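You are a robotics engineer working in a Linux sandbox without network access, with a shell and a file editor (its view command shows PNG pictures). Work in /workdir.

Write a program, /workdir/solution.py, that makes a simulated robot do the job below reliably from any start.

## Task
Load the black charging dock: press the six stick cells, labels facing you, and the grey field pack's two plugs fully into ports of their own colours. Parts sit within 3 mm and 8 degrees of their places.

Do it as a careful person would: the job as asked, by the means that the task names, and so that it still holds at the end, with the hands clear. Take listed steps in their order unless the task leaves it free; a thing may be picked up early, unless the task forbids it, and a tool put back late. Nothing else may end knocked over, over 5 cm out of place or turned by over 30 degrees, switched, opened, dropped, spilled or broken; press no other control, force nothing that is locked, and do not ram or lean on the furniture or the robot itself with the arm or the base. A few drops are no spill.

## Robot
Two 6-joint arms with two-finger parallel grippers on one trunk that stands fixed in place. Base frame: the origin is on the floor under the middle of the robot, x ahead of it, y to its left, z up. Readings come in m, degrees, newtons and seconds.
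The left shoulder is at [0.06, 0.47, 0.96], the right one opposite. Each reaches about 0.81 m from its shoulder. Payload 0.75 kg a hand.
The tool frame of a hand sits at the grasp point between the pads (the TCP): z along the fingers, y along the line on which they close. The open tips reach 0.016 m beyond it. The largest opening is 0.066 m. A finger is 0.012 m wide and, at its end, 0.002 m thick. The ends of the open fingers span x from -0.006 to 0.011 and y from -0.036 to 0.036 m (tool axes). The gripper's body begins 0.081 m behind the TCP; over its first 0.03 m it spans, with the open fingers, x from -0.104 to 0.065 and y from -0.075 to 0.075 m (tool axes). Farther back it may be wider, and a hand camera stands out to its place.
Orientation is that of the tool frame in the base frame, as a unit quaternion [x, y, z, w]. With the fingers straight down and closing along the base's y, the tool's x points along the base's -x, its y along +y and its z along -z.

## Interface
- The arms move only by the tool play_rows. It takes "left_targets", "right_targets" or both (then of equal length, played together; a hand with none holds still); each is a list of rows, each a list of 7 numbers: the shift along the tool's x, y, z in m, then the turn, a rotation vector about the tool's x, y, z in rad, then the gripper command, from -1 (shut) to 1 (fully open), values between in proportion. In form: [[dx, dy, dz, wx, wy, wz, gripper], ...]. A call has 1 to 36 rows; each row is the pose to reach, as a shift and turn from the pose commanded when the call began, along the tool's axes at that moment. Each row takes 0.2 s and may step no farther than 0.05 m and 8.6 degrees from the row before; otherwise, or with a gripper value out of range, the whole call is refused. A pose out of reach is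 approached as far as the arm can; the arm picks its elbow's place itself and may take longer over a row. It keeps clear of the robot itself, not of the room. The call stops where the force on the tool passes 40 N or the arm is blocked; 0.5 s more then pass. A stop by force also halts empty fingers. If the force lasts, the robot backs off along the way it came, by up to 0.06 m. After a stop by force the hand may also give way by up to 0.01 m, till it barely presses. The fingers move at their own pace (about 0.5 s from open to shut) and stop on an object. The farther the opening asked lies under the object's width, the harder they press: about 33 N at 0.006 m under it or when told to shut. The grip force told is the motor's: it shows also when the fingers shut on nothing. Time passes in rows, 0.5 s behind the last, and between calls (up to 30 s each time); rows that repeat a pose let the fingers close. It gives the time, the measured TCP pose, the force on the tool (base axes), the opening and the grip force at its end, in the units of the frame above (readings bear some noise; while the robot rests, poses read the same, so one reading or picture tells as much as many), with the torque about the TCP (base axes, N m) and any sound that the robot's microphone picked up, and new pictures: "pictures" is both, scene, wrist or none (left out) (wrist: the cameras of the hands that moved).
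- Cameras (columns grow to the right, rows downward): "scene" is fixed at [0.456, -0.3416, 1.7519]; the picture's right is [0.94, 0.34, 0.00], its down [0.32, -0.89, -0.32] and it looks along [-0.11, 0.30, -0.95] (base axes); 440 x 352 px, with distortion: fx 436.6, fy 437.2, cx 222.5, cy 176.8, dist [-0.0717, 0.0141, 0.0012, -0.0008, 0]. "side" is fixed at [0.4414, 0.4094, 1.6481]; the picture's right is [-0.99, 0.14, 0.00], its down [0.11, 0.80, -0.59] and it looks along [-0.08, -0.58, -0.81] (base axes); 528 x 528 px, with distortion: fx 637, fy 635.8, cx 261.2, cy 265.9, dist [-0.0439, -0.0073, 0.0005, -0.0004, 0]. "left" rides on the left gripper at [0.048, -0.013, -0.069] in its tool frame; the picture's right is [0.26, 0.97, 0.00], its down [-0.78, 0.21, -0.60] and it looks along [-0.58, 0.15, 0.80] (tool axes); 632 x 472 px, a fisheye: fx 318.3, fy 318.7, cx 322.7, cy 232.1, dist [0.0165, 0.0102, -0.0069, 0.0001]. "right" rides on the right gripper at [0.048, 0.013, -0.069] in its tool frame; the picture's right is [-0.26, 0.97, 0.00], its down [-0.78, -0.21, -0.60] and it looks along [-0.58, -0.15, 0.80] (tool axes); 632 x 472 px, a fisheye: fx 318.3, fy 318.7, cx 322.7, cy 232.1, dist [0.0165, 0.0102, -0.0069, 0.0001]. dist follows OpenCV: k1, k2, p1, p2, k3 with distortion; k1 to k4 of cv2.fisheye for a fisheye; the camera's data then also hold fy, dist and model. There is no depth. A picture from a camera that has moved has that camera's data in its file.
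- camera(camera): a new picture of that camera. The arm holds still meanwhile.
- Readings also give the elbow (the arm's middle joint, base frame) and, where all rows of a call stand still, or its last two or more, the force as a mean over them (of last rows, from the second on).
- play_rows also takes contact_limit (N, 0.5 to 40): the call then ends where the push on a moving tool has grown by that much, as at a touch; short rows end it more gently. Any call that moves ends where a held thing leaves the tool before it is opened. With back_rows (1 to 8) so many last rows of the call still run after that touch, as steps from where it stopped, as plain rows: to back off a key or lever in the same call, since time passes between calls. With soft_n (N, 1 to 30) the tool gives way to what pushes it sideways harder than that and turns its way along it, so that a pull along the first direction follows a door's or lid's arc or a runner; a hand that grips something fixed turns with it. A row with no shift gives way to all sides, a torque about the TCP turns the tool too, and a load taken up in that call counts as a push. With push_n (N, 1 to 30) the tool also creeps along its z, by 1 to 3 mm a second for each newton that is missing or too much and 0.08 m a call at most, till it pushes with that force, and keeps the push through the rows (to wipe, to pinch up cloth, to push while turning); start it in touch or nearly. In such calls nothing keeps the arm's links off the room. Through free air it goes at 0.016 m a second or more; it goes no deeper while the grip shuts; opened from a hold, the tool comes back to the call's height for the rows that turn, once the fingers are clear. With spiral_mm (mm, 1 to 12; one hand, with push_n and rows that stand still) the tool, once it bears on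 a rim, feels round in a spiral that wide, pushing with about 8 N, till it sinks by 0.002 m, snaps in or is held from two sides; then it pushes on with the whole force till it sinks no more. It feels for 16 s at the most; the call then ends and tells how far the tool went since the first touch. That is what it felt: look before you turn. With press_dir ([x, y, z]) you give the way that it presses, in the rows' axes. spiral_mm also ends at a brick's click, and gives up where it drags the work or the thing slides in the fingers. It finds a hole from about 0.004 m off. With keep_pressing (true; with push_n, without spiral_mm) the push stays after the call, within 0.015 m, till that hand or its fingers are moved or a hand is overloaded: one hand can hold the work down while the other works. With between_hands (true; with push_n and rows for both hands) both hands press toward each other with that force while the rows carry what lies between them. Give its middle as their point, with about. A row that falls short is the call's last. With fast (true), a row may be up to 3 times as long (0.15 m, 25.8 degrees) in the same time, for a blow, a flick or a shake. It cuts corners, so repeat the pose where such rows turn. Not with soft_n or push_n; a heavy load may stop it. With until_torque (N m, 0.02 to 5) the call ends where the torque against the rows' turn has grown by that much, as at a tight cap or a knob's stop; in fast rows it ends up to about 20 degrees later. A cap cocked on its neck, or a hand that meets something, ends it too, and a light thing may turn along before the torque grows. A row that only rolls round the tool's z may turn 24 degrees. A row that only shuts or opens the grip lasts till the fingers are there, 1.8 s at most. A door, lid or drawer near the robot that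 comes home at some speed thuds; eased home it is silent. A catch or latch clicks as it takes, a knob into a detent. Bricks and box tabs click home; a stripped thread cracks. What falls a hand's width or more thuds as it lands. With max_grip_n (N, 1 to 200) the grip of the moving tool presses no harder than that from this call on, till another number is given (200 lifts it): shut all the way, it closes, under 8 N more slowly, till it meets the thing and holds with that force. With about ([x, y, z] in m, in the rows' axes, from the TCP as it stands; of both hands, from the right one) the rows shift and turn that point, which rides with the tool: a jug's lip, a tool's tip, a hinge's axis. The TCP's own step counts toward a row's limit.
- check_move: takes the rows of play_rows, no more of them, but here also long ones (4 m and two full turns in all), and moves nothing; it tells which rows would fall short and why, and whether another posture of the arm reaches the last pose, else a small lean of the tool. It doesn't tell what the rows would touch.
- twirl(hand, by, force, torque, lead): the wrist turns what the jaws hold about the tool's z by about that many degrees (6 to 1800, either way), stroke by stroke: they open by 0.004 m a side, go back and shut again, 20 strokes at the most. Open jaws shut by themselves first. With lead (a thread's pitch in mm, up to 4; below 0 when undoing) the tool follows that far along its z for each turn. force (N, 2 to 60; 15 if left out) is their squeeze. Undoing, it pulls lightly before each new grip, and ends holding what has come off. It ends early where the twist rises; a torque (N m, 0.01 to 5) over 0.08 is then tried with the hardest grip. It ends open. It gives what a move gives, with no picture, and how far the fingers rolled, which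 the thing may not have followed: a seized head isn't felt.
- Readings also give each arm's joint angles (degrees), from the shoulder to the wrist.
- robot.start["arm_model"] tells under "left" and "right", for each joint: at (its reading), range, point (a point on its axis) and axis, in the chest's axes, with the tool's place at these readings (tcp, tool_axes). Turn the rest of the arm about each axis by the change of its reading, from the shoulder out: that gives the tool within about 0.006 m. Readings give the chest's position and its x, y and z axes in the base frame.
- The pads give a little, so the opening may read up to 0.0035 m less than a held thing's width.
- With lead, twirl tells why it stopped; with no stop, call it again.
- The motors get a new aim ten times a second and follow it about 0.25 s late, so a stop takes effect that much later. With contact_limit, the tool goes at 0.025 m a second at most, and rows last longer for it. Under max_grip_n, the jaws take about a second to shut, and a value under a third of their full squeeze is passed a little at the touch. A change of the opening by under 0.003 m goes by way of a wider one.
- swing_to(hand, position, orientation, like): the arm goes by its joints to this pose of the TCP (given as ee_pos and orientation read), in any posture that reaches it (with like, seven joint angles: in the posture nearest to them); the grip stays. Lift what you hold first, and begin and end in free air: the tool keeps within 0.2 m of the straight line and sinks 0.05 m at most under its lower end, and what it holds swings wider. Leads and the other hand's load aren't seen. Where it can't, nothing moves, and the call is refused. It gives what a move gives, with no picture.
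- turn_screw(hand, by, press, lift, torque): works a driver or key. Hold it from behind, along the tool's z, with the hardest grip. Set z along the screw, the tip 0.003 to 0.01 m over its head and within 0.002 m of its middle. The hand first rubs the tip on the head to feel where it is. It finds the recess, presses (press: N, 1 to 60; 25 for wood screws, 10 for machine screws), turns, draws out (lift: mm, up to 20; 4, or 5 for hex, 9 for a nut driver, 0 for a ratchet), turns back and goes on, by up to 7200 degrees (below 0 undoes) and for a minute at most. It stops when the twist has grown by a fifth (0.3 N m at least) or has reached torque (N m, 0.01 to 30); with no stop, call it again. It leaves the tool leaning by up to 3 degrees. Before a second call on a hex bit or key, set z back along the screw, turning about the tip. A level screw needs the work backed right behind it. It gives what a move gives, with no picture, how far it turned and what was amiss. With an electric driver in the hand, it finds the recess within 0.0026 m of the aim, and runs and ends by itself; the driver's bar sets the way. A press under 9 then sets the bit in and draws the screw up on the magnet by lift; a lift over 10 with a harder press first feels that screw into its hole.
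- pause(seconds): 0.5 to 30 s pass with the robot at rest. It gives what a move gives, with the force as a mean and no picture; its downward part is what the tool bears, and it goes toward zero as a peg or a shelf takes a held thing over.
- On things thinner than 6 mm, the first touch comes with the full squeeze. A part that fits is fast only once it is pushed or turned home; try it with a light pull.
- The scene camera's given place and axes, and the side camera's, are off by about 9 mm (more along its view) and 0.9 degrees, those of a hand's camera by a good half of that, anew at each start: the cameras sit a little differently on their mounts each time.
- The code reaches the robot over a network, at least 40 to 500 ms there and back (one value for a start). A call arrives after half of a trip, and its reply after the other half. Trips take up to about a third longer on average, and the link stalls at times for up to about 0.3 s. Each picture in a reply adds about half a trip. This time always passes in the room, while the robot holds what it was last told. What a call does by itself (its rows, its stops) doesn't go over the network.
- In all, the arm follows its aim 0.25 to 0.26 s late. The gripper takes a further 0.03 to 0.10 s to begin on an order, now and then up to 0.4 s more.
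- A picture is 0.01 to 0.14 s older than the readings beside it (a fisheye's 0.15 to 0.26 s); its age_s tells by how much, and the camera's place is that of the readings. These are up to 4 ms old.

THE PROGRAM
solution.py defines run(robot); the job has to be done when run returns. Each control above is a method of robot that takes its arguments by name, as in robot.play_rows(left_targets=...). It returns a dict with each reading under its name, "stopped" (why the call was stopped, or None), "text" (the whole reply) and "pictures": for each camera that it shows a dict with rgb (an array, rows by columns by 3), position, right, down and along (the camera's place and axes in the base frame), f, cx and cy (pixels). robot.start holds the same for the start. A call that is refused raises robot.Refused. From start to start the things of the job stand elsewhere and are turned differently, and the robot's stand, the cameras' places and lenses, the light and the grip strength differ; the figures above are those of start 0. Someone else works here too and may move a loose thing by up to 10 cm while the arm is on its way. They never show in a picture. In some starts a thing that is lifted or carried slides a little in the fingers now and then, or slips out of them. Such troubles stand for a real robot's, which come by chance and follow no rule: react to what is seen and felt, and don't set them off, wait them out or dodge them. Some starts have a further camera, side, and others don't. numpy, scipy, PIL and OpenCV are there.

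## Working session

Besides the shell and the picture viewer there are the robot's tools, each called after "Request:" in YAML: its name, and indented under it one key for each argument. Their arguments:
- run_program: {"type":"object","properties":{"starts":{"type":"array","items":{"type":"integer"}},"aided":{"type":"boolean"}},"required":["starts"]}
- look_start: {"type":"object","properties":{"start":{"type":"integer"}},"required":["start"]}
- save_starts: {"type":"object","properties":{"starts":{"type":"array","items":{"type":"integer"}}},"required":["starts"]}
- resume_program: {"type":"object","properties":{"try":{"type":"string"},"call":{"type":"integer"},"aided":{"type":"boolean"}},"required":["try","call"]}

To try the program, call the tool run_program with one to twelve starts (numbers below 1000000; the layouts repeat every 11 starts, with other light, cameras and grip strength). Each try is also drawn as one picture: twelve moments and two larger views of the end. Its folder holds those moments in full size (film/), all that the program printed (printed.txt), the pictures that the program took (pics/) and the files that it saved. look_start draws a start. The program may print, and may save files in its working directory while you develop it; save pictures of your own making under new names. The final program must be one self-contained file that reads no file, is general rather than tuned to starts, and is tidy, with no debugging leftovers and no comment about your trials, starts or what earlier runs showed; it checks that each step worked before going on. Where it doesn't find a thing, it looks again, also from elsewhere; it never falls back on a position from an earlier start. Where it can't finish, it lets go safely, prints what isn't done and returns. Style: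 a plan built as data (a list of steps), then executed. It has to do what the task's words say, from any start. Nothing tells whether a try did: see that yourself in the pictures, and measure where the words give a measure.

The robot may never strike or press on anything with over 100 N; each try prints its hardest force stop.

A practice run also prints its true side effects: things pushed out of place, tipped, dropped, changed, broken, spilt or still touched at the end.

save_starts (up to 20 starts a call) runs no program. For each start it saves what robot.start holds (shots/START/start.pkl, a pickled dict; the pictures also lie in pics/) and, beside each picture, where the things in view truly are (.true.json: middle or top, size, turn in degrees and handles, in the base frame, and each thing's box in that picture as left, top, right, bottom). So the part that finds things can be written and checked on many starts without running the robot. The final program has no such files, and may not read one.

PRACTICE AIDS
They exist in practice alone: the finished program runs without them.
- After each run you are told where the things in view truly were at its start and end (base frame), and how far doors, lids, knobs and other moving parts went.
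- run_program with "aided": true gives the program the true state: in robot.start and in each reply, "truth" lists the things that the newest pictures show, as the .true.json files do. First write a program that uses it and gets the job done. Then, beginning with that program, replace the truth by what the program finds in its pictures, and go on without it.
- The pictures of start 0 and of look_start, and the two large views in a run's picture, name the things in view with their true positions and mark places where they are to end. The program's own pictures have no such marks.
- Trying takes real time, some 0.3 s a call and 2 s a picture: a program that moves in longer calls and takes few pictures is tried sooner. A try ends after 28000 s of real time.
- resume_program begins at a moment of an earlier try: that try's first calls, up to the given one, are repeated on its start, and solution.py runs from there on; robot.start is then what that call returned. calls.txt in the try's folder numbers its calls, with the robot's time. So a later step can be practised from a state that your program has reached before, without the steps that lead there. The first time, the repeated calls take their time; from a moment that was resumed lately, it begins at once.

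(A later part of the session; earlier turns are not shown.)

```bash
cd /workdir; cat src/s3*.py src/s4*.py
```

```text
# ---------------------------------------------------------------- the arms

class Linkage:
    """One arm's joints: waist, shoulder, elbow, forearm roll, wrist bend and wrist roll."""

    LOW = np.radians([-170, -100, 17, -170, 10, -170])
    HIGH = np.radians([170, 67, 170, 170, 122, 170])

    def __init__(self, model, chest):
        points = (np.array(model['point'] + [model['tcp']]) + chest) * 1000
        self.shoulder, elbow, wrist, tcp = points[[1, 3, 5, 7]]
        self.upper, self.fore, self.hand = np.linalg.norm([elbow - self.shoulder, wrist - elbow, tcp - wrist], axis=1)
        ahead = unit((wrist - self.shoulder) * (1, 1, 0))
        rise = elbow - self.shoulder
        self.crook = np.arctan2(rise @ ahead, rise[2]) - np.radians(model['at'][1])

    def pose(self, q):
        waist, shoulder, elbow, roll, bend, turn = q
        pitches = np.array([shoulder + self.crook, shoulder + elbow])
        out, up = np.array([np.sin(pitches), np.cos(pitches)]) @ (self.upper, self.fore)
        pose = level(*self.shoulder, waist) @ twist((0, shoulder + elbow, 0, out, 0, up))
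        return pose @ level(0, 0, 0, roll) @ twist((0, bend, 0, 0, 0, 0)) @ level(0, 0, self.hand, turn)

    def joints(self, pose):
        """The joint angles for a tool pose; out of reach, the elbow comes out straight."""
        x, y, up = carry(pose, (0, 0, -self.hand)) - self.shoulder
        out, waist = np.hypot(x, y), np.arctan2(y, x)
        fold = np.arccos(np.clip((out ** 2 + up ** 2 - self.upper ** 2 - self.fore ** 2)
                                 / (2 * self.upper * self.fore), -1, 1))
        pitch = np.arctan2(out, up) - np.arctan2(self.fore * np.sin(fold), self.upper + self.fore * np.cos(fold))
        r = (level(0, 0, 0, waist) @ twist((0, pitch + fold, 0, 0, 0, 0)))[:3, :3].T @ pose[:3, :3]
        return np.array([waist, pitch - self.crook, fold + self.crook, np.arctan2(r[1, 2], r[0, 2]),
                         np.arccos(np.clip(r[2, 2], -1, 1)), np.arctan2(r[2, 1], -r[2, 0])])

    def slack(self, q):
        """Degrees to the nearest joint limit."""
        return np.degrees(np.minimum(q - self.LOW, self.HIGH - q).min())


class Calibration:
    """A Kalman filter for where the bench, the rack, the tools and their cameras truly are."""

    BENCH, RACK = slice(0, 4), slice(4, 8)
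    OFFSETS = {'left': slice(8, 14), 'right': slice(26, 32)}
    PLAY = {'left': slice(14, 20), 'right': slice(32, 38)}
    MOUNT = {'left': slice(20, 26), 'right': slice(38, 44)}
    PLAY_SIZE = np.radians([0.1, 0.15, 0.15, 0.3, 0.3, 0.3])

    def __init__(self):
        arm = np.r_[np.radians([1.3, 1.3, 1.3, 2.3, 2.3, 2.3]), self.PLAY_SIZE, np.radians([0.6] * 3), [4.5] * 3]
        self.state = np.zeros(44)
        self.covariance = np.diag(np.r_[14, 14, 16, 0.04, 4, 4, 0.3, 0.03, arm, arm] ** 2)

    def loosen(self, name, travel):
        """Forget the joints' play as an arm travels."""
        keep, part = np.ones(44), self.PLAY[name]
        keep[part] = 0.8 * np.exp(-travel / 0.5)
        self.state *= keep
        self.covariance *= np.outer(keep, keep)
        self.covariance[part, part] += np.diag((1 - keep[part] ** 2) * self.PLAY_SIZE ** 2)

    def expect(self, measure):
        """The mean of a function of the state and the root of its covariance."""
        mean, slopes = slopes_of(measure, self.state, np.linalg.cholesky(self.covariance))
        return mean, np.linalg.cholesky(slopes @ slopes.T)

    def absorb(self, measure, result):
        """Take over a fit whose prior came from expect."""
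        root = np.linalg.cholesky(self.covariance)
        for _ in range(3):
            mean, slopes = slopes_of(measure, self.state, root)
            back = np.linalg.pinv(slopes)
            self.state = self.state + root @ back @ (result.state - mean)
        kept = root @ np.c_[np.eye(44) - back @ slopes, back @ result.spread]
        self.covariance = kept @ kept.T


class Hand:
    """An arm with its gripper and camera; poses are true ones, in the bench frame."""

    # Reading minus command of a joint at rest is SAG, less DRAG times the way it last moved.
    SAG = np.radians([0.0, 1.3, 0.4, 0.25, 0.05, 0.0])
    DRAG = np.radians([0.12, 1.15, 0.2, 0.0, 0.05, 0.15])
    WIDEST = 66.0

    def __init__(self, robot, name, calibration):
        self.robot, self.name, self.calibration = robot, name, calibration
        self.linkage = Linkage(robot.start['arm_model'][name], np.array(robot.start['chest position']))
        self.built_camera = hand_camera(name)
        self.heard = False
        self.read(robot.start)
        self.aim, self.way, self.looked = self.q.copy(), np.zeros(6), self.q.copy()
        self.opening, self.part, self.pad, self.in_step = self.WIDEST, None, None, False

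    def read(self, reply):
        turn = Rotation.from_quat(reply[self.name + '_orientation']).as_matrix()
        self.q = self.linkage.joints(frame(turn, np.array(reply[self.name + '_ee_pos']) * 1000))
        self.width = reply[self.name + '_width'] * 1000
        self.reply = reply
        self.heard |= 'snap' in reply['text'] or 'click' in reply['text']

    def errors(self, state):
        return state[Calibration.OFFSETS[self.name]] + state[Calibration.PLAY[self.name]]

    def tool(self, q=None, state=None):
        state = self.calibration.state if state is None else state
        q = self.q if q is None else q
        return inverse(level(*state[Calibration.BENCH])) @ self.linkage.pose(q + self.errors(state))

    def mount(self, state=None):
        state = self.calibration.state if state is None else state
        return self.built_camera @ twist(state[Calibration.MOUNT[self.name]])

    def joints(self, pose):
        state = self.calibration.state
        return self.linkage.joints(level(*state[Calibration.BENCH]) @ pose) - self.errors(state)

    def slack(self, pose):
        """How far a pose is inside the arm's range, in degrees; negative if it is outside."""
        return self.linkage.slack(self.joints(pose))

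    def raised(self, q, height):
        """These joint angles with the shoulder drawn back until the tool is that high."""
        q = q.copy()
        while self.tool(q)[2, 3] < height and q[1] > -1:
            q[1] -= 0.01
        return q

    def picture(self):
        view = View(self.robot.camera(camera=self.name)['pictures'][self.name])
        view.pose, view.q = self.tool() @ self.mount(), self.q
        return view

    def cover_fingers(self, view):
        for side in (-1, 1):
            view.cover(carry(inverse(self.mount()), finger_points(self.width, side, 12)))

    def swing(self, q):
        """Go by the joints, in free air; afterwards the commanded pose is known exactly."""
        pose = self.linkage.pose(q)
        self.read(self.robot.swing_to(hand=self.name, position=(pose[:3, 3] / 1000).tolist(),
                                      orientation=Rotation.from_matrix(pose[:3, :3]).as_quat().tolist()))
        self.aim, self.in_step = q.copy(), not self.reply['stopped']

    def play(self, aims, pace=28.0, **options):
        """Command these joint angles in turn, at pace mm a row; False if the robot stopped."""
        path = [self.aim]
        for aim in aims:
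            change = np.abs(aim - path[-1])
            travel = np.linalg.norm((self.linkage.pose(aim) - self.linkage.pose(path[-1]))[:3, 3])
            count = int(max(travel / pace, np.degrees(change.sum()) / 8, change[:3].sum() * 800 / 48)) + 1
            path += list(np.linspace(path[-1], aim, count + 1)[1:])
        grip = float(np.clip(2 * self.opening / self.WIDEST - 1, -1, 1))
        for first in range(1, len(path), 36):
            back = inverse(self.linkage.pose(self.aim))
            steps = [untwist(back @ self.linkage.pose(q)) for q in path[first:first + 36]]
            rows = [[*(step[3:] / 1000).tolist(), *step[:3].tolist(), grip] for step in steps]
            self.read(self.robot.play_rows(**{self.name + '_targets': rows}, **options))
            self.aim = path[first + len(rows) - 1]
            if self.reply['stopped']:
                self.aim, self.in_step = self.q - self.SAG, False
                return False
        return True

    def go(self, goals, pace=28.0, **options):
        """Move through joint angles, taking up each joint's friction before it has to move."""
        aims, q = [], self.q
        for goal in goals:
            way = np.where(np.abs(goal - q) > np.radians(0.15), np.sign(goal - q), self.way)
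            lag = self.SAG - way * self.DRAG
            if way[1] != self.way[1]:
                aims += [q - lag] * 2
            aims.append(goal - lag)
            q, self.way = goal, way
        return self.play(aims + aims[-1:], pace, **options)

    def glide(self, poses, pace=10.0, **options):
        """Move the tool along straight lines through these poses."""
        goals, start = [], self.tool()
        for pose in poses:
            change = untwist(inverse(start) @ pose)
            count = int(np.linalg.norm(change[3:]) / 15) + 1
            goals += [self.joints(start @ twist(change * k / count)) for k in range(1, count + 1)]
            start = pose
        return self.go(goals, pace, **options)

    def steer(self, point, target, rounds=4):
        """Bend the wrist until a point of the tool will pass through target as the shoulder moves.

        The wrist trembles, so its lag is averaged.  Returns the shoulder's turn left to go.
        """
        lags, free = [], [1, 3, 4]
        for _ in range(rounds):
            lags.append(self.q - self.aim)
            change = np.zeros(6)
            for _ in range(2):
                here, slopes = slopes_of(lambda q: carry(self.tool(q), point),
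                                         self.aim + np.mean(lags, 0) + change, 0.01 * np.eye(6)[:, free])
                change[free] += 0.01 * np.linalg.solve(slopes.T @ slopes + 0.01 * np.eye(3), slopes.T @ (target - here))
            self.play([self.aim + np.clip(change, -0.03, 0.03) * (0, 0, 0, 1, 1, 0)])
        return change[1]

    def grip(self, opening, **options):
        self.opening = opening
        self.play([self.aim] * 4, **options)

    def load(self):
        """The pose of the held part."""
        return self.tool() @ self.mount() @ self.part.grasp

    def squared(self, grasp):
        """A grasp with the part's faces flat on the pads and midway between them."""
        held = self.mount() @ grasp
        pinch = carry(inverse(held), self.pad) * Z
        normal = max(*held[:3, :2].T, *-held[:3, :2].T, key=lambda axis: axis[1])
        turn = twist(np.r_[np.cross(normal, Y), 0, 0, 0])[:3, :3] @ held[:3, :3]
        return inverse(self.mount()) @ frame(turn, carry(held, pinch) * (1, 0, 1) - turn @ pinch)

    def carrying_to(self, pose):
        """The tool pose that brings the held part to a pose."""
        return pose @ inverse(self.mount() @ self.part.grasp)


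# ---------------------------------------------------------------- what is known of the bench

OVER_LEADS = 105        # a tool this high passes over the plugs' leads


class Part:
    """A cell or a plug.  Held, grasp is its pose in the hand camera's frame; else pose is its place."""

    def __init__(self, kind, pose=None, site=None, turn=0):
        self.kind, self.pose, self.site, self.turn, self.grasp = kind, pose, site, turn, None
        self.name = kind + (' cell' if kind in HUE else ' plug')
        self.last_seen, self.failures, self.leads = np.array([-130.0, 220, 0]), [], None
        self.edges, self.box, self.pinches, self.probes = SHAPES[kind]

    def lose(self, near):
        self.pose, self.site, self.grasp, self.last_seen = None, None, None, near[:3, 3] * (1, 1, 0)

    def racked(self):
        return self.site is not None and self.site.on == 'rack'

    def docked(self):
        return self.site is not None and self.site.on == 'dock'


class Bench:
    """The two hands, the dock, the rack and the loose parts."""

    DOCK_EDGES, RACK_EDGES = dock_edges(), rack_edges()
    # Beside and behind the work area other things stand, so the hands keep high there.
    UNSEEN = [block((-170, -700, 0), (600, -135, 155)), block((110, -700, 0), (600, 900, 155))]

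    def __init__(self, robot):
        self.robot, self.calibration = robot, Calibration()
        self.hands = [Hand(robot, name, self.calibration) for name in ('right', 'left')]
        self.cells, self.plugs, self.sites, self.views = [], [Part('yellow'), Part('white')], list(PLUG_SITES), []
        self.rack_found, self.pack, self.busy = False, None, None

    def rack(self):
        return level(*self.calibration.state[Calibration.RACK])

    def seat(self, site, turn):
        lie = np.eye(4) if site.heading is None else spin(Z, site.heading) @ spin(Y, -90)
        return (self.rack() if site.on == 'rack' else np.eye(4)) @ shift(*site.place) @ lie @ spin(Z, turn)

    def standing(self):
        return [part for part in self.cells + self.plugs if part.pose is not None and part.grasp is None]

    def free_spots(self, part):
        """The sites and turns at which a part could be put, ports first."""
        taken = {other.site for other in self.standing() if other is not part}
        return [(site, turn) for site in sorted(self.sites, key=lambda site: site.on)
                if part.kind in site.takes and site not in taken for turn in site.turns]

    def boxes(self, but=None):
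        fixed = [DOCK, SOCKET] + [RACK.moved(self.rack())] * self.rack_found
        fixed += [] if self.pack is None else [PACK.moved(self.pack)]
        return fixed + [part.box.moved(part.pose) for part in self.standing() if part is not but]

    def ground(self):
        """The table and the keep-out zones; the table steps down before a part that lies below its top."""
        lows = [carry(part.pose, part.box.skin(30)) for part in self.cells + self.plugs if part.pose is not None]
        lows = [points for points in lows if points[:, 2].min() < -6]
        step = max((points[:, 0].mean() + 28 for points in lows), default=-900)
        depth = min((points[:, 2].min() for points in lows), default=0)
        return self.UNSEEN + [block((step, -900, -200), (900, 900, 0)), block((-900, -900, -200), (900, 900, depth))]

    def unhidden(self, view, edges, pose, boxes):
        points = carry(pose, edges[:, POINT])
        hidden = np.zeros(len(edges), bool)
        for box in boxes:
            hidden |= box.entry(view.pose[:3, 3], points) < 1
        return edges[~hidden]

    def lock(self, hand, view):
        """Fit a hand's picture to the dock and the rack, and learn from it; False if it fails."""
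        self.calibration.loosen(hand.name, np.abs(view.q - hand.looked).max())
        hand.looked = view.q
        guess = view.pose = hand.tool(view.q) @ hand.mount()

        def measure(state):
            return np.r_[untwist(inverse(guess) @ hand.tool(view.q, state) @ hand.mount(state)), state[Calibration.RACK]]

        parts = [part.box.grown(1).moved(part.pose) for part in self.standing()]
        targets = [Target(view, self.unhidden(view, self.DOCK_EDGES, np.eye(4), parts + [SOCKET.grown(-1.5)]),
                          lambda x: inverse(guess @ twist(x[:6])))]
        if self.rack_found:
            targets.append(Target(view, self.unhidden(view, self.RACK_EDGES, self.rack(), parts + [DOCK]),
                                  lambda x: inverse(guess @ twist(x[:6])) @ level(*x[6:])))
            for cell in self.cells:
                if cell.racked():
                    seat = inverse(self.rack()) @ cell.pose
                    others = [box.grown(0.5) for box in self.boxes(but=cell)]
                    targets.append(Target(view, self.unhidden(view, cell.edges, cell.pose, others)[::2],
                                          lambda x, seat=seat: inverse(guess @ twist(x[:6])) @ level(*x[6:]) @ seat))
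        mean, spread = self.calibration.expect(measure)
        result = track(targets, mean, spread)
        if np.linalg.norm(spread[3:6]) > 9 or agreement(result) < 0.6:
            _, place = find(view, dock_probes(), (0, 0, 0), (70, 70), (-24, -12, 0, 12, 24))
            fitted = guess @ twist(result.state[:6])
            rivals = [inverse(level(*place)) @ guess] + [shift(0, k * PORT_PITCH, 0) @ fitted for k in (-1, 1)]
            result = max([result] + [track(targets, mean, spread, np.r_[untwist(inverse(guess) @ pose), mean[6:]],
                                           3, 0.3 * spread) for pose in rivals], key=agreement)
        view.result, view.targets = result, targets
        if agreement(result) < 0.55:
            return False
        before = self.rack()
        self.calibration.absorb(measure, result)
        for part in self.standing():
            if part.racked():
                part.pose = self.rack() @ inverse(before) @ part.pose
        view.pose = guess @ twist(result.state[:6])
        return True

    def fit_fingers(self, hand, views):
        """Find how the camera sits on its hand from the open fingers' outline."""
        view = copy.copy(views[0])
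        view.image, view.mask = np.max([v.image for v in views], 0), view.rim

        def measure(state):
            return state[Calibration.MOUNT[hand.name]]

        target = Target(view, finger_edges(hand.width), lambda x: inverse(hand.built_camera @ twist(x)))
        result = track([target], *self.calibration.expect(measure), count=4)
        view.result, view.targets = result, [target]
        hand.finger_view = view
        if result.hits[0] < 0.45 * result.sought[0]:
            return False
        self.calibration.absorb(measure, result)
        return True

    def viewpoint(self, hand, target, heading, lean, distance):
        """A reachable tool pose that sees a point as nearly as asked, and how far off that is."""
        options = grid([0, -15, 15, -30, 30, -50, 50, -75, 75, -105, 105], [0, 10, -10, 20, -20, 30], [1, 1.1, 1.25, 1.5, 1.9, 2.4, 3])
        costs = np.abs(options[:, 0]) / 30 + np.abs(options[:, 1]) / 15 + 3 * np.log(options[:, 2])
        for cost, turn, more, farther in sorted(zip(costs, *options.T)):
            sight = tilted(heading + turn, lean + more)
            pose = sight @ spin(Y, 12)
            pose[:3, 3] = target - distance * farther * sight[:3, 2] - pose[:3, :3] @ hand.mount()[:3, 3]
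            if lean + more < 72 and pose[2, 3] > OVER_LEADS - 8 and hand.slack(pose) > 8 and self.clearance(hand, pose) > 25:
                return cost, pose
        return np.inf, None

    def clearance(self, hand, pose, opening=None, load=None, but=None):
        """The least distance from a hand at a tool pose, and from its load, to anything else."""
        points = hand_points(round(max(hand.width, hand.opening) if opening is None else opening))
        if hand.part and opening is None:
            load, but = hand.part.box.moved(hand.mount() @ hand.part.grasp), hand.part
        points = carry(pose, points if load is None else np.vstack([points, load.skin(4)]))
        return gaps(points, self.boxes(but) + self.ground()).min()

    def travel(self, hand, pose):
        """Lift by the shoulder as far as needed, move over and come down to a pose."""
        if self.busy not in (None, hand):
            self.park(self.busy)
        self.busy = hand
        ends = hand.q, hand.joints(pose)
        wanted = min(22, *(self.clearance(hand, hand.tool(q)) - 1.5 for q in ends))
        far = np.linalg.norm((pose - hand.tool())[:2, 3]) > 25
        for height in (far * (65 if hand.part else OVER_LEADS), 90 if hand.part else 120, 135, 160, 190, 225, 270):
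            first, last = (hand.raised(q, height) for q in ends)
            count = int(np.abs(last - first).max() / 0.04) + 2
            if all(self.clearance(hand, hand.tool(q)) >= wanted for q in np.linspace(first, last, count)):
                break
        if not hand.in_step:
            hand.go([hand.raised(first, 170)])
            hand.swing(hand.q - hand.SAG)
        above = hand.raised(last, pose[2, 3] + 8)
        if not hand.go([first, first, above, above, ends[1]]):
            raise Setback(f'the {hand.name} arm was stopped: {hand.reply["stopped"]}')

    def park(self, hand):
        side = np.sign(hand.linkage.shoulder[1])
        rest = shift(*hand.linkage.shoulder + (215, -50 * side, 190)) @ tilted(0, 0)
        rest = inverse(level(*self.calibration.state[Calibration.BENCH])) @ rest
        if np.linalg.norm((rest - hand.tool())[:3, 3]) > 50:
            self.travel(hand, rest)
        self.busy = None

    def look(self, hand):
        """Take a picture with a hand's camera, follow its load and lock on to the bench."""
        view = hand.picture()
        hand.cover_fingers(view)
        view.holds = bool(hand.part) and self.follow_load(hand, view)
        view.locked = self.lock(hand, view)
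        return view

    def follow_load(self, hand, view):
        """Find how the held part lies in the fingers; it may have slid or swung between them."""
        part, pinch = hand.part, inverse(hand.mount()) @ shift(*hand.pad)
        grasp = hand.squared(part.grasp)
        others = [other.box.grown(1.5).moved(other.pose) for other in self.standing()]
        target = Target(view, self.unhidden(view, part.edges, hand.load(), others),
                        lambda x: pinch @ twist(x) @ inverse(pinch) @ grasp)
        result = track([target], np.zeros(6), np.diag([0.015, 0.035, 0.015, 0.9, 0.4, 0.9]), count=2)
        if agreement(result) < 0.62:
            slid = max((track([target], np.array([0, swing, 0, 0, 0, 0]), np.diag([0.03, 0.15, 0.03, 4, 0.6, 4]))
                        for swing in np.radians([0, -20, 20, -40, 40])), key=lambda found: found.hits[0])
            result = slid if slid.hits[0] > 1.25 * result.hits[0] + 3 and agreement(slid) > 0.55 else result
        view.load = (part.edges, target.place(result.state), result, view.mask.copy())
        found = agreement(result) > 0.4 and hand.width > 3.5
        if found:
            part.grasp = target.place(result.state)
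        view.cover(carry(part.grasp, part.box.skin(12)))
        return found

    def refit(self, part, views, pose, spread, count=2, pivot=15):
        """Fit a standing part near a pose: the pose found and the share of its edges that agree."""
        boxes = [box.grown(0.3) for box in self.boxes(but=part)]
        middle = shift(0, 0, pivot)
        aim_error = 0.003 if len(views) > 1 else 1e-5
        targets = [Target(view, self.unhidden(view, part.edges, pose, boxes),
                          lambda x, k=k, seen=inverse(view.pose) @ pose @ middle:
                          twist((*x[6 + 2 * k:8 + 2 * k], 0, 0, 0, 0)) @ seen @ twist(x[:6]) @ inverse(middle))
                   for k, view in enumerate(views)]
        spread = np.diag(np.r_[spread, [aim_error] * 2 * len(views)])
        result = track(targets, np.zeros(len(spread)), spread, count=count, roam=spread[:, :6])
        self.last = targets, result
        return pose @ middle @ twist(result.state[:6]) @ inverse(middle), agreement(result)
```

```bash
cd /workdir; cat src/s5*.py src/s6*.py
```

```text
# ---------------------------------------------------------------- survey

BENCH_REGION = (500, -50, 870), (250, 400)      # middle and half size of where the dock is sought
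SURVEY_SIGHTS = [((-50, 90, 0), 0, 15, 290), ((-90, 170, 20), -10, 40, 240),
                 ((-100, 60, 20), 35, 45, 220), ((-100, 110, 20), -35, 45, 220)]


def find_dock(bench):
    """Seek the dock with the room's cameras, then with the hands' cameras."""
    def views():
        for camera in bench.robot.start['pictures']:
            if camera not in ('left', 'right'):
                yield View(bench.robot.camera(camera=camera)['pictures'][camera])
        for hand, y in itertools.product(bench.hands, (200, 50)):
            side = np.sign(hand.linkage.shoulder[1])
            hand.go([hand.linkage.joints(shift(400, side * y, 1150) @ tilted(0, 10))])
            yield View(bench.robot.camera(camera=hand.name)['pictures'][hand.name])
            bench.park(hand)

    bench.calibration.state[Calibration.BENCH] = *BENCH_REGION[0], 0
    for hand in bench.hands:
        hand.go([hand.raised(hand.q, 260)])
        bench.park(hand)
    for view in views():
        score, place = find(view, dock_probes(), *BENCH_REGION, [0])
        if score > 0.6:
            bench.calibration.state[Calibration.BENCH] = place
            return
    raise Setback('the dock was not found')


def find_rack(bench, views):
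    finds = [find(view.without([DOCK]), rack_probes(), (-100, 0, 0), (180, 250), [0], 2.0) for view in views]
    score, place = max(finds, key=lambda found: found[0])
    if score > 0.6:
        bench.calibration.state[Calibration.RACK], bench.rack_found = place, True


def survey(bench, hand):
    """Look at the bench from several sides to calibrate a hand."""
    views = []
    for target, heading, lean, distance in SURVEY_SIGHTS:
        _, pose = bench.viewpoint(hand, np.array(target), heading, lean, distance)
        if pose is not None:
            bench.travel(hand, pose)
            views.append(hand.picture())
    print('fingers', bench.fit_fingers(hand, views), bench.calibration.state[Calibration.MOUNT[hand.name]])
    locked = []
    for view in views:
        hand.cover_fingers(view)
        if bench.lock(hand, view):
            locked.append(view)
    if not bench.rack_found:
        find_rack(bench, locked)
        for view in locked:
            bench.lock(hand, view)
    bench.views += locked


def chroma(colours, colour):
    return colours @ HUE[colour] / (colours[..., 3] + 12)


def read_ports(bench):
    """List the dock's cell ports by the colours of their pads."""
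    for i in range(6):
        points = grid((-5.5, 5.5), i * PORT_PITCH + np.arange(-6, 7, 3), [DECK])
        colours = np.vstack([sample(view.image, view.project(points)[view.shows(view.project(points))])
                             for view in bench.views])
        colour = max(HUE, key=lambda name: np.median(chroma(colours, name)))
        bench.sites.append(Site(f'the {colour} port {i + 1}', 'dock', (0, i * PORT_PITCH, DECK - 6.4), (colour,), (0,), 6.4, 6.4))


def read_cell(bench, views, seat):
    """The colour and turn of a cell at a seat, and how clearly they beat the next best."""
    blinds = [block((-6, -6, 0), (6, 6, 68)).moved(bench.rack() @ shift(0, i * SLOT_PITCH, SLOT_FLOOR)) for i in range(6)]
    blinds = [box for box in blinds + bench.boxes() if box.distance(carry(seat, [(0, 0, 40)]))[0] > 5]
    scores, total = dict.fromkeys(itertools.product(HUE, (0, 90, 180, 270)), 0.0), 1.0
    for view in views:
        eye = view.pose[:3, 3]
        across = unit(np.cross(seat[:3, 3] - eye, Z))
        points = seat[:3, 3] + grid(np.arange(-7, 7.1), np.arange(22, 67, 2)) @ np.array([across, Z])
        free = view.shows(view.project(points))
        for box in blinds:
            free &= np.isinf(box.entry(eye, points)) if box.high[2] > 60 else box.entry(eye, points) > 1
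        if free.sum() < 60:
            continue
        points, weight = points[free], min(1.0, (150 / np.linalg.norm(eye - seat[:3, 3])) ** 2)
        colours = sample(view.image, view.project(points))
        total += weight * len(points)
        for colour, turn in scores:
            pose = seat @ spin(Z, turn)
            share = CELL.grown(-0.3).moved(pose).entry(eye, points)
            x, y, z = carry(inverse(pose), eye + np.minimum(share, 2)[:, None] * (points - eye)).T
            plain = np.isfinite(share) & ~((x < -2.9) & (np.abs(y) < 4.5) & (z > 29.6) & (z < 61.5))
            strength = chroma(colours, colour)
            middle = max(0.55 * np.percentile(strength, 90), 0.25)
            scores[colour, turn] += weight * np.clip(3 * (strength[plain] / middle - 1), -1, 1).sum()
    (colour, turn), second = sorted(scores, key=scores.get, reverse=True)[:2]
    print('    cell', colour, turn, round(scores[colour, turn] / total, 3), second, round(scores[second] / total, 3), int(total))
    return colour, turn, (scores[colour, turn] - scores[second]) / total


def read_rack(bench):
    """List the cells in the rack, taking closer looks where a label is in doubt."""
    for i in range(6):
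        place = (0, i * SLOT_PITCH, SLOT_FLOOR)
        for heading in (40, -40, 0, None):
            seat = bench.rack() @ shift(*place)
            colour, turn, margin = read_cell(bench, bench.views, seat)
            if margin > 0.035 or heading is None:
                break
            view = glance(bench, carry(seat, (0, 0, 45)), heading, 50, 150)
            bench.views += [view] if view and view.locked else []
        site = Site(f'slot {i + 1}', 'rack', place, tuple(HUE), (turn % 180, turn % 180 + 180), DECK - SLOT_FLOOR, DECK - SLOT_FLOOR - 7)
        cell = Part(colour, bench.seat(site, turn), site, turn)
        _, share = bench.refit(cell, bench.views, cell.pose, (0.01, 0.01, 0.03, 0.4, 0.4, 0.4))
        print('    present', round(share, 2))
        if share > 0.4:
            bench.sites.append(site)
            bench.cells.append(cell)
    for colour in HUE:
        missing = sum(site.takes == (colour,) for site in bench.sites) - sum(cell.kind == colour for cell in bench.cells)
        bench.cells += [Part(colour) for _ in range(missing)]
        for cell in bench.cells[len(bench.cells) - missing:]:
            cell.lose(bench.rack() @ shift(0, 80, 0))


def glance(bench, target, heading, lean, distance):
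    """Look at a point with the free hand that can best do so; None if neither can."""
    offers = [(*bench.viewpoint(hand, target, heading, lean, distance), hand) for hand in bench.hands if not hand.part]
    _, pose, hand = min(offers, key=lambda offer: offer[0] + 0.7 * (offer[2] is not bench.busy))
    if pose is None:
        return None
    if hand.opening < hand.WIDEST:
        hand.go([hand.raised(hand.q, 130)])
        hand.opening = hand.WIDEST
    bench.travel(hand, pose)
    return bench.look(hand)


# ---------------------------------------------------------------- finding loose things

SEARCH_SIGHTS = [(0, 20, 280), (-70, 40, 250), (60, 40, 250), (-20, 50, 280)]     # heading, lean, distance
LEADS = {'yellow': (1.7, -LIGHT, 'dark'), 'white': (0.95, HUE['red'], 'rosy')}     # radius, tone, tint
SEARCH_OFFSETS = [(0, 0, 10), (-80, -20, 10), (80, 20, 10), (0, 130, 10), (0, -130, 10)]


def find_pack(bench, views):
    """Fit the field pack, by its dark label with yellow print."""
    edges, best = pack_edges(), (0.5, bench.pack)
    for view in views:
        _, place = find(view, pack_probes(), (-20, 300, 0), (150, 150), [0], 3.0, range(0, 180, 4))
        targets = [Target(other, edges, lambda x, other=other: inverse(other.pose) @ level(*x)) for other in views]
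        result = track(targets, place, np.diag([4, 4, 0.7, 0.06]))
        print('    pack', _, place, result.state, agreement(result))
        best = max(best, (agreement(result), level(*result.state)), key=lambda found: found[0])
    bench.pack = best[1]


def lead_ends(hull):
    """The ends of a thin cloud of points, and the ways along it from there."""
    ways = np.array([hull[near].mean(0) for near in cKDTree(hull).query_ball_point(hull, 9)]) - hull
    ends = best_apart(np.linalg.norm(ways, axis=1), hull, 6, 12)
    return np.array([hull[ends], ways[ends]])


class Hunt:
    """The search for a loose part in a few views, first by its tints and then by its edges."""

    def __init__(self, bench, part, views):
        self.bench, self.part, self.views, self.boxes = bench, part, views, bench.boxes(but=part)
        self.pivot = part.probes[0][2][0]
        known = [SOCKET.grown(1.5), block((-9, -10, DECK), (9, 190, DECK + 0.1))]
        known += [other.box.grown(1).moved(other.pose) for other in bench.standing() if other is not part]
        known += [] if bench.pack is None else [block((-17, -40, 26), (17, 40, 28)).moved(bench.pack)]
        self.layers = [(view.without(known), tints(view.image)) for view in views]
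        for view, maps in self.layers:
            maps['white'] *= 1 - np.float32(0.7) * view.without(self.boxes).mask

    def unblocked(self, points):
        return [np.min([box.entry(view.pose[:3, 3], points) for box in self.boxes], 0) > 1 for view in self.views]

    def share(self, points, tint, weights):
        """A tint at points, as a mean over the views that show them."""
        total = count = 0
        for (view, maps), weight in zip(self.layers, weights):
            pixels = view.project(points)
            shown = view.shows(pixels) * weight
            total, count = total + shown * sample(maps[tint], pixels), count + shown
        return total / np.maximum(count, 2.3)

    def rate(self, noses, axes):
        """How well the tints fit the part with its nose and axis so, up to 1; it must rest on something."""
        length, probes = self.part.box.high[2], self.part.probes
        weights = self.unblocked(noses + axes * length * 0.7)
        score = sum(weight * self.share(noses + z * axes, tint, weights) for tint, weight, zs in probes for z in zs)
        air = np.array([[end[:, 2], np.min([box.distance(end) for box in self.boxes], 0)]
                        for end in (noses + axes * z for z in (3, length / 2, length - 3))])
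        return (score / sum(weight * len(zs) for _, weight, zs in probes if weight > 0)
                - (air[1:, 1].min(0) < 1) - np.clip((air.min((0, 1)) - 9) / 25, 0, 0.3))

    def guesses(self, middle, reach):
        """The likeliest poses in a region, all but their roll."""
        tint, chance = self.part.probes[0][0], np.random.default_rng(0)
        seeds = grid(*[span(c - reach, c + reach, 1.7) for c in middle[:2]], span(-20, 52, 1.7))
        seeds = seeds[self.share(seeds, tint, [1] * len(self.views)) > 0.3]
        shares = self.share(seeds, tint, self.unblocked(seeds))
        hulls = [seeds[shares > least] for least in (0.76, 0.62) if (shares > least).sum() > 3]
        if not hulls:
            return []
        seeds, axes, play = hulls[-1], 0 * hulls[-1] + 0.5 * Z, 1.2
        if self.pivot > self.part.box.high[2]:
            (seeds, axes), play = np.concatenate([lead_ends(hull) for hull in hulls], 1), 0.2
        picks = chance.integers(len(seeds), size=min(40000, 200 * len(seeds)))
        seeds, axes = seeds[picks], unit(axes[picks] + chance.normal(size=(len(picks), 3)))
        for scatter, count in ((1, 24), (0.5, 16), (0, 5)):
            scores = self.rate(seeds - self.pivot * axes, axes)
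            kept = best_apart(scores, np.c_[seeds, 8 * axes], 5, count)
            seeds, axes = (np.repeat(rows[kept], 300 if scatter else 1, 0) for rows in (seeds, axes))
            seeds = seeds + chance.normal(0, play * scatter, seeds.shape)
            axes = unit(axes + chance.normal(0, 0.12 * scatter, axes.shape))
        print('    axes', scores[kept], seeds[0], axes[0])
        return [frame(Rotation.align_vectors([axis], [Z])[0].as_matrix(), seed - self.pivot * axis)
                for score, seed, axis in zip(scores[kept], seeds, axes) if score > max(0.2, scores.max() - 0.25)]

    def fits(self, guess, rolls, spread, count):
        """The part fitted from several rolls: quality and pose, the best first."""
        found = []
        for roll in rolls:
            pose, share = self.bench.refit(self.part, self.views, guess @ spin(Z, roll), spread, count, self.pivot)
            found.append(((2 * share + self.rate(pose[None, :3, 3], pose[None, :3, 2])[0]) / 3, pose))
        return sorted(found, key=lambda fitted: -fitted[0])

    def best(self, middle, reach):
        """The best fit's quality, by how much it beats the part rolled half round, and its pose."""
        found = [self.fits(guess, range(0, 180, 45), (0.17, 0.17, 0.2, 1.0, 1.0, 1.3), 2)[0] for guess in self.guesses(middle, reach)]
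        print('    fit', [round(float(f[0]), 2) for f in found])
        if not found:
            return 0, 0, None
        _, pose = max(found, key=lambda fitted: fitted[0])
        (quality, pose), (rival, _) = self.fits(pose, (0, 180), (0.06, 0.06, 0.1, 0.7, 0.7, 0.7), 2)
        return quality, quality - rival, pose


def trace_lead(bench, plug, views):
    """Follow a plug's lead from its top, keeping the curves that look most like a cord in the views."""
    radius, tone, tint = LEADS[plug.kind]
    maps = [tints(view.image)[tint] for view in views]
    boxes, chance = bench.boxes(but=plug), np.random.default_rng(0)
    curves, ways, scores = carry(plug.pose, [[(0, 0, plug.box.high[2] + 1)]]), plug.pose[None, :3, 2], np.zeros(1)
    best = 0, curves[0]
    for _ in range(55):
        picks = chance.integers(len(curves), size=3000)
        turned = unit(ways[picks] + chance.normal(0, 0.2, (len(picks), 3)))
        points = curves[picks, -1] + 3.5 * turned
        gains = -0.1 - 0.5 * ((turned - ways[picks]) ** 2).sum(1) - (np.abs(points[:, 2] - 32) > 48)
        for view, shade in zip(views, maps):
            pixels, eye = view.project(points), view.pose[:3, 3]
            across = view.project(points + radius * unit(np.cross(turned, points - eye))) - pixels
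            colours = sample(view.image, pixels + np.multiply.outer((0, -1, 1), across + 1.8 * unit(across)))
            ridges = (colours[0] - colours[1:]) @ tone / (colours[1:, :, 3].max(0) + 25)
            clear = view.shows(pixels) & (np.min([box.entry(eye, points) for box in boxes[:4]], 0) > 1)
            gains += clear * (np.clip(ridges.min(0), 0, 0.3) + 0.2 * sample(shade, pixels) - 0.27) * 3 / len(views)
        kept = best_apart(scores[picks] + gains, np.c_[points, 3 * turned], 0.9, 70)
        curves = np.concatenate([curves[picks[kept]], points[kept, None]], 1)
        ways, scores = turned[kept], (scores[picks] + gains)[kept]
        best = max(best, (scores[0], curves[0]), key=lambda found: found[0])
    return np.vstack([best[1], (best[1][1:] + best[1][:-1]) / 2])


def glances(bench, target, sights):
    views = [glance(bench, target, *sight) for sight in sights]
    return [view for view in views if view]


def study(bench, part, pose):
    """Look closely at a part from its corners and from above; True once its pose is clear."""
    middle, views = carry(pose, (0, 0, part.box.high[2] / 2)), []
    upright = lean_of(pose) < 60
    headings = sorted((heading_of(pose) * upright + np.arange(45, 400, 90) + 180) % 360 - 180, key=lambda h: abs(h + 25))
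    part.site = None
    for sights in ([(h, 45, 160) for h in sorted(headings[:3])] + [(0, 12, 190)], [(headings[0] + h, 40, 165) for h in (-35, 35)]):
        part.pose = pose
        views += glances(bench, middle, sights)
        quality, margin, pose = Hunt(bench, part, views).best(middle, 25 + part.box.high[2] / 2)
        print('    study', part.name, round(quality, 2), round(margin, 2), None if pose is None else (pose[:3, 3], round(lean_of(pose)), round(heading_of(pose))))
        if quality < 0.45 or quality > 0.62 and (margin > 0.05 or part.kind == 'white'):
            break
    if quality < 0.52:
        part.lose(part.pose)
        return False
    part.pose = pose
    for site, turn in bench.free_spots(part):
        off = untwist(inverse(bench.seat(site, turn)) @ pose)
        if np.linalg.norm(off[3:5]) < 2.5 and off[5] < sitting_height(site) and np.linalg.norm(off[:3]) < 0.25:
            part.site, part.turn = site, turn
    if part in bench.plugs:
        part.leads = {plug: trace_lead(bench, plug, views) for plug in bench.plugs if plug.pose is not None}
        DEV.setdefault('leads', []).append((len(DEV['views']), part.kind, pose, list(part.leads.values())))
    return True


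def sitting_height(site):
    """How far over its seat a part may be and still count as sitting in a site."""
    return site.catch - 2.5 if site.on == 'rack' else 1.3


def seek(bench, part):
    """Find a loose part, first about where it was last seen and then farther off."""
    last_seen = part.last_seen
    for middle in last_seen + SEARCH_OFFSETS:
        views = glances(bench, middle, SEARCH_SIGHTS)
        if part in bench.plugs:
            find_pack(bench, views)
        quality, _, pose = Hunt(bench, part, views).best(middle, 170)
        print('    seek', part.name, round(quality, 2), None if pose is None else pose[:3, 3])
        if quality > 0.42 and study(bench, part, pose):
            return
    part.last_seen = last_seen
    print(f'The {part.name} was not found.')
```

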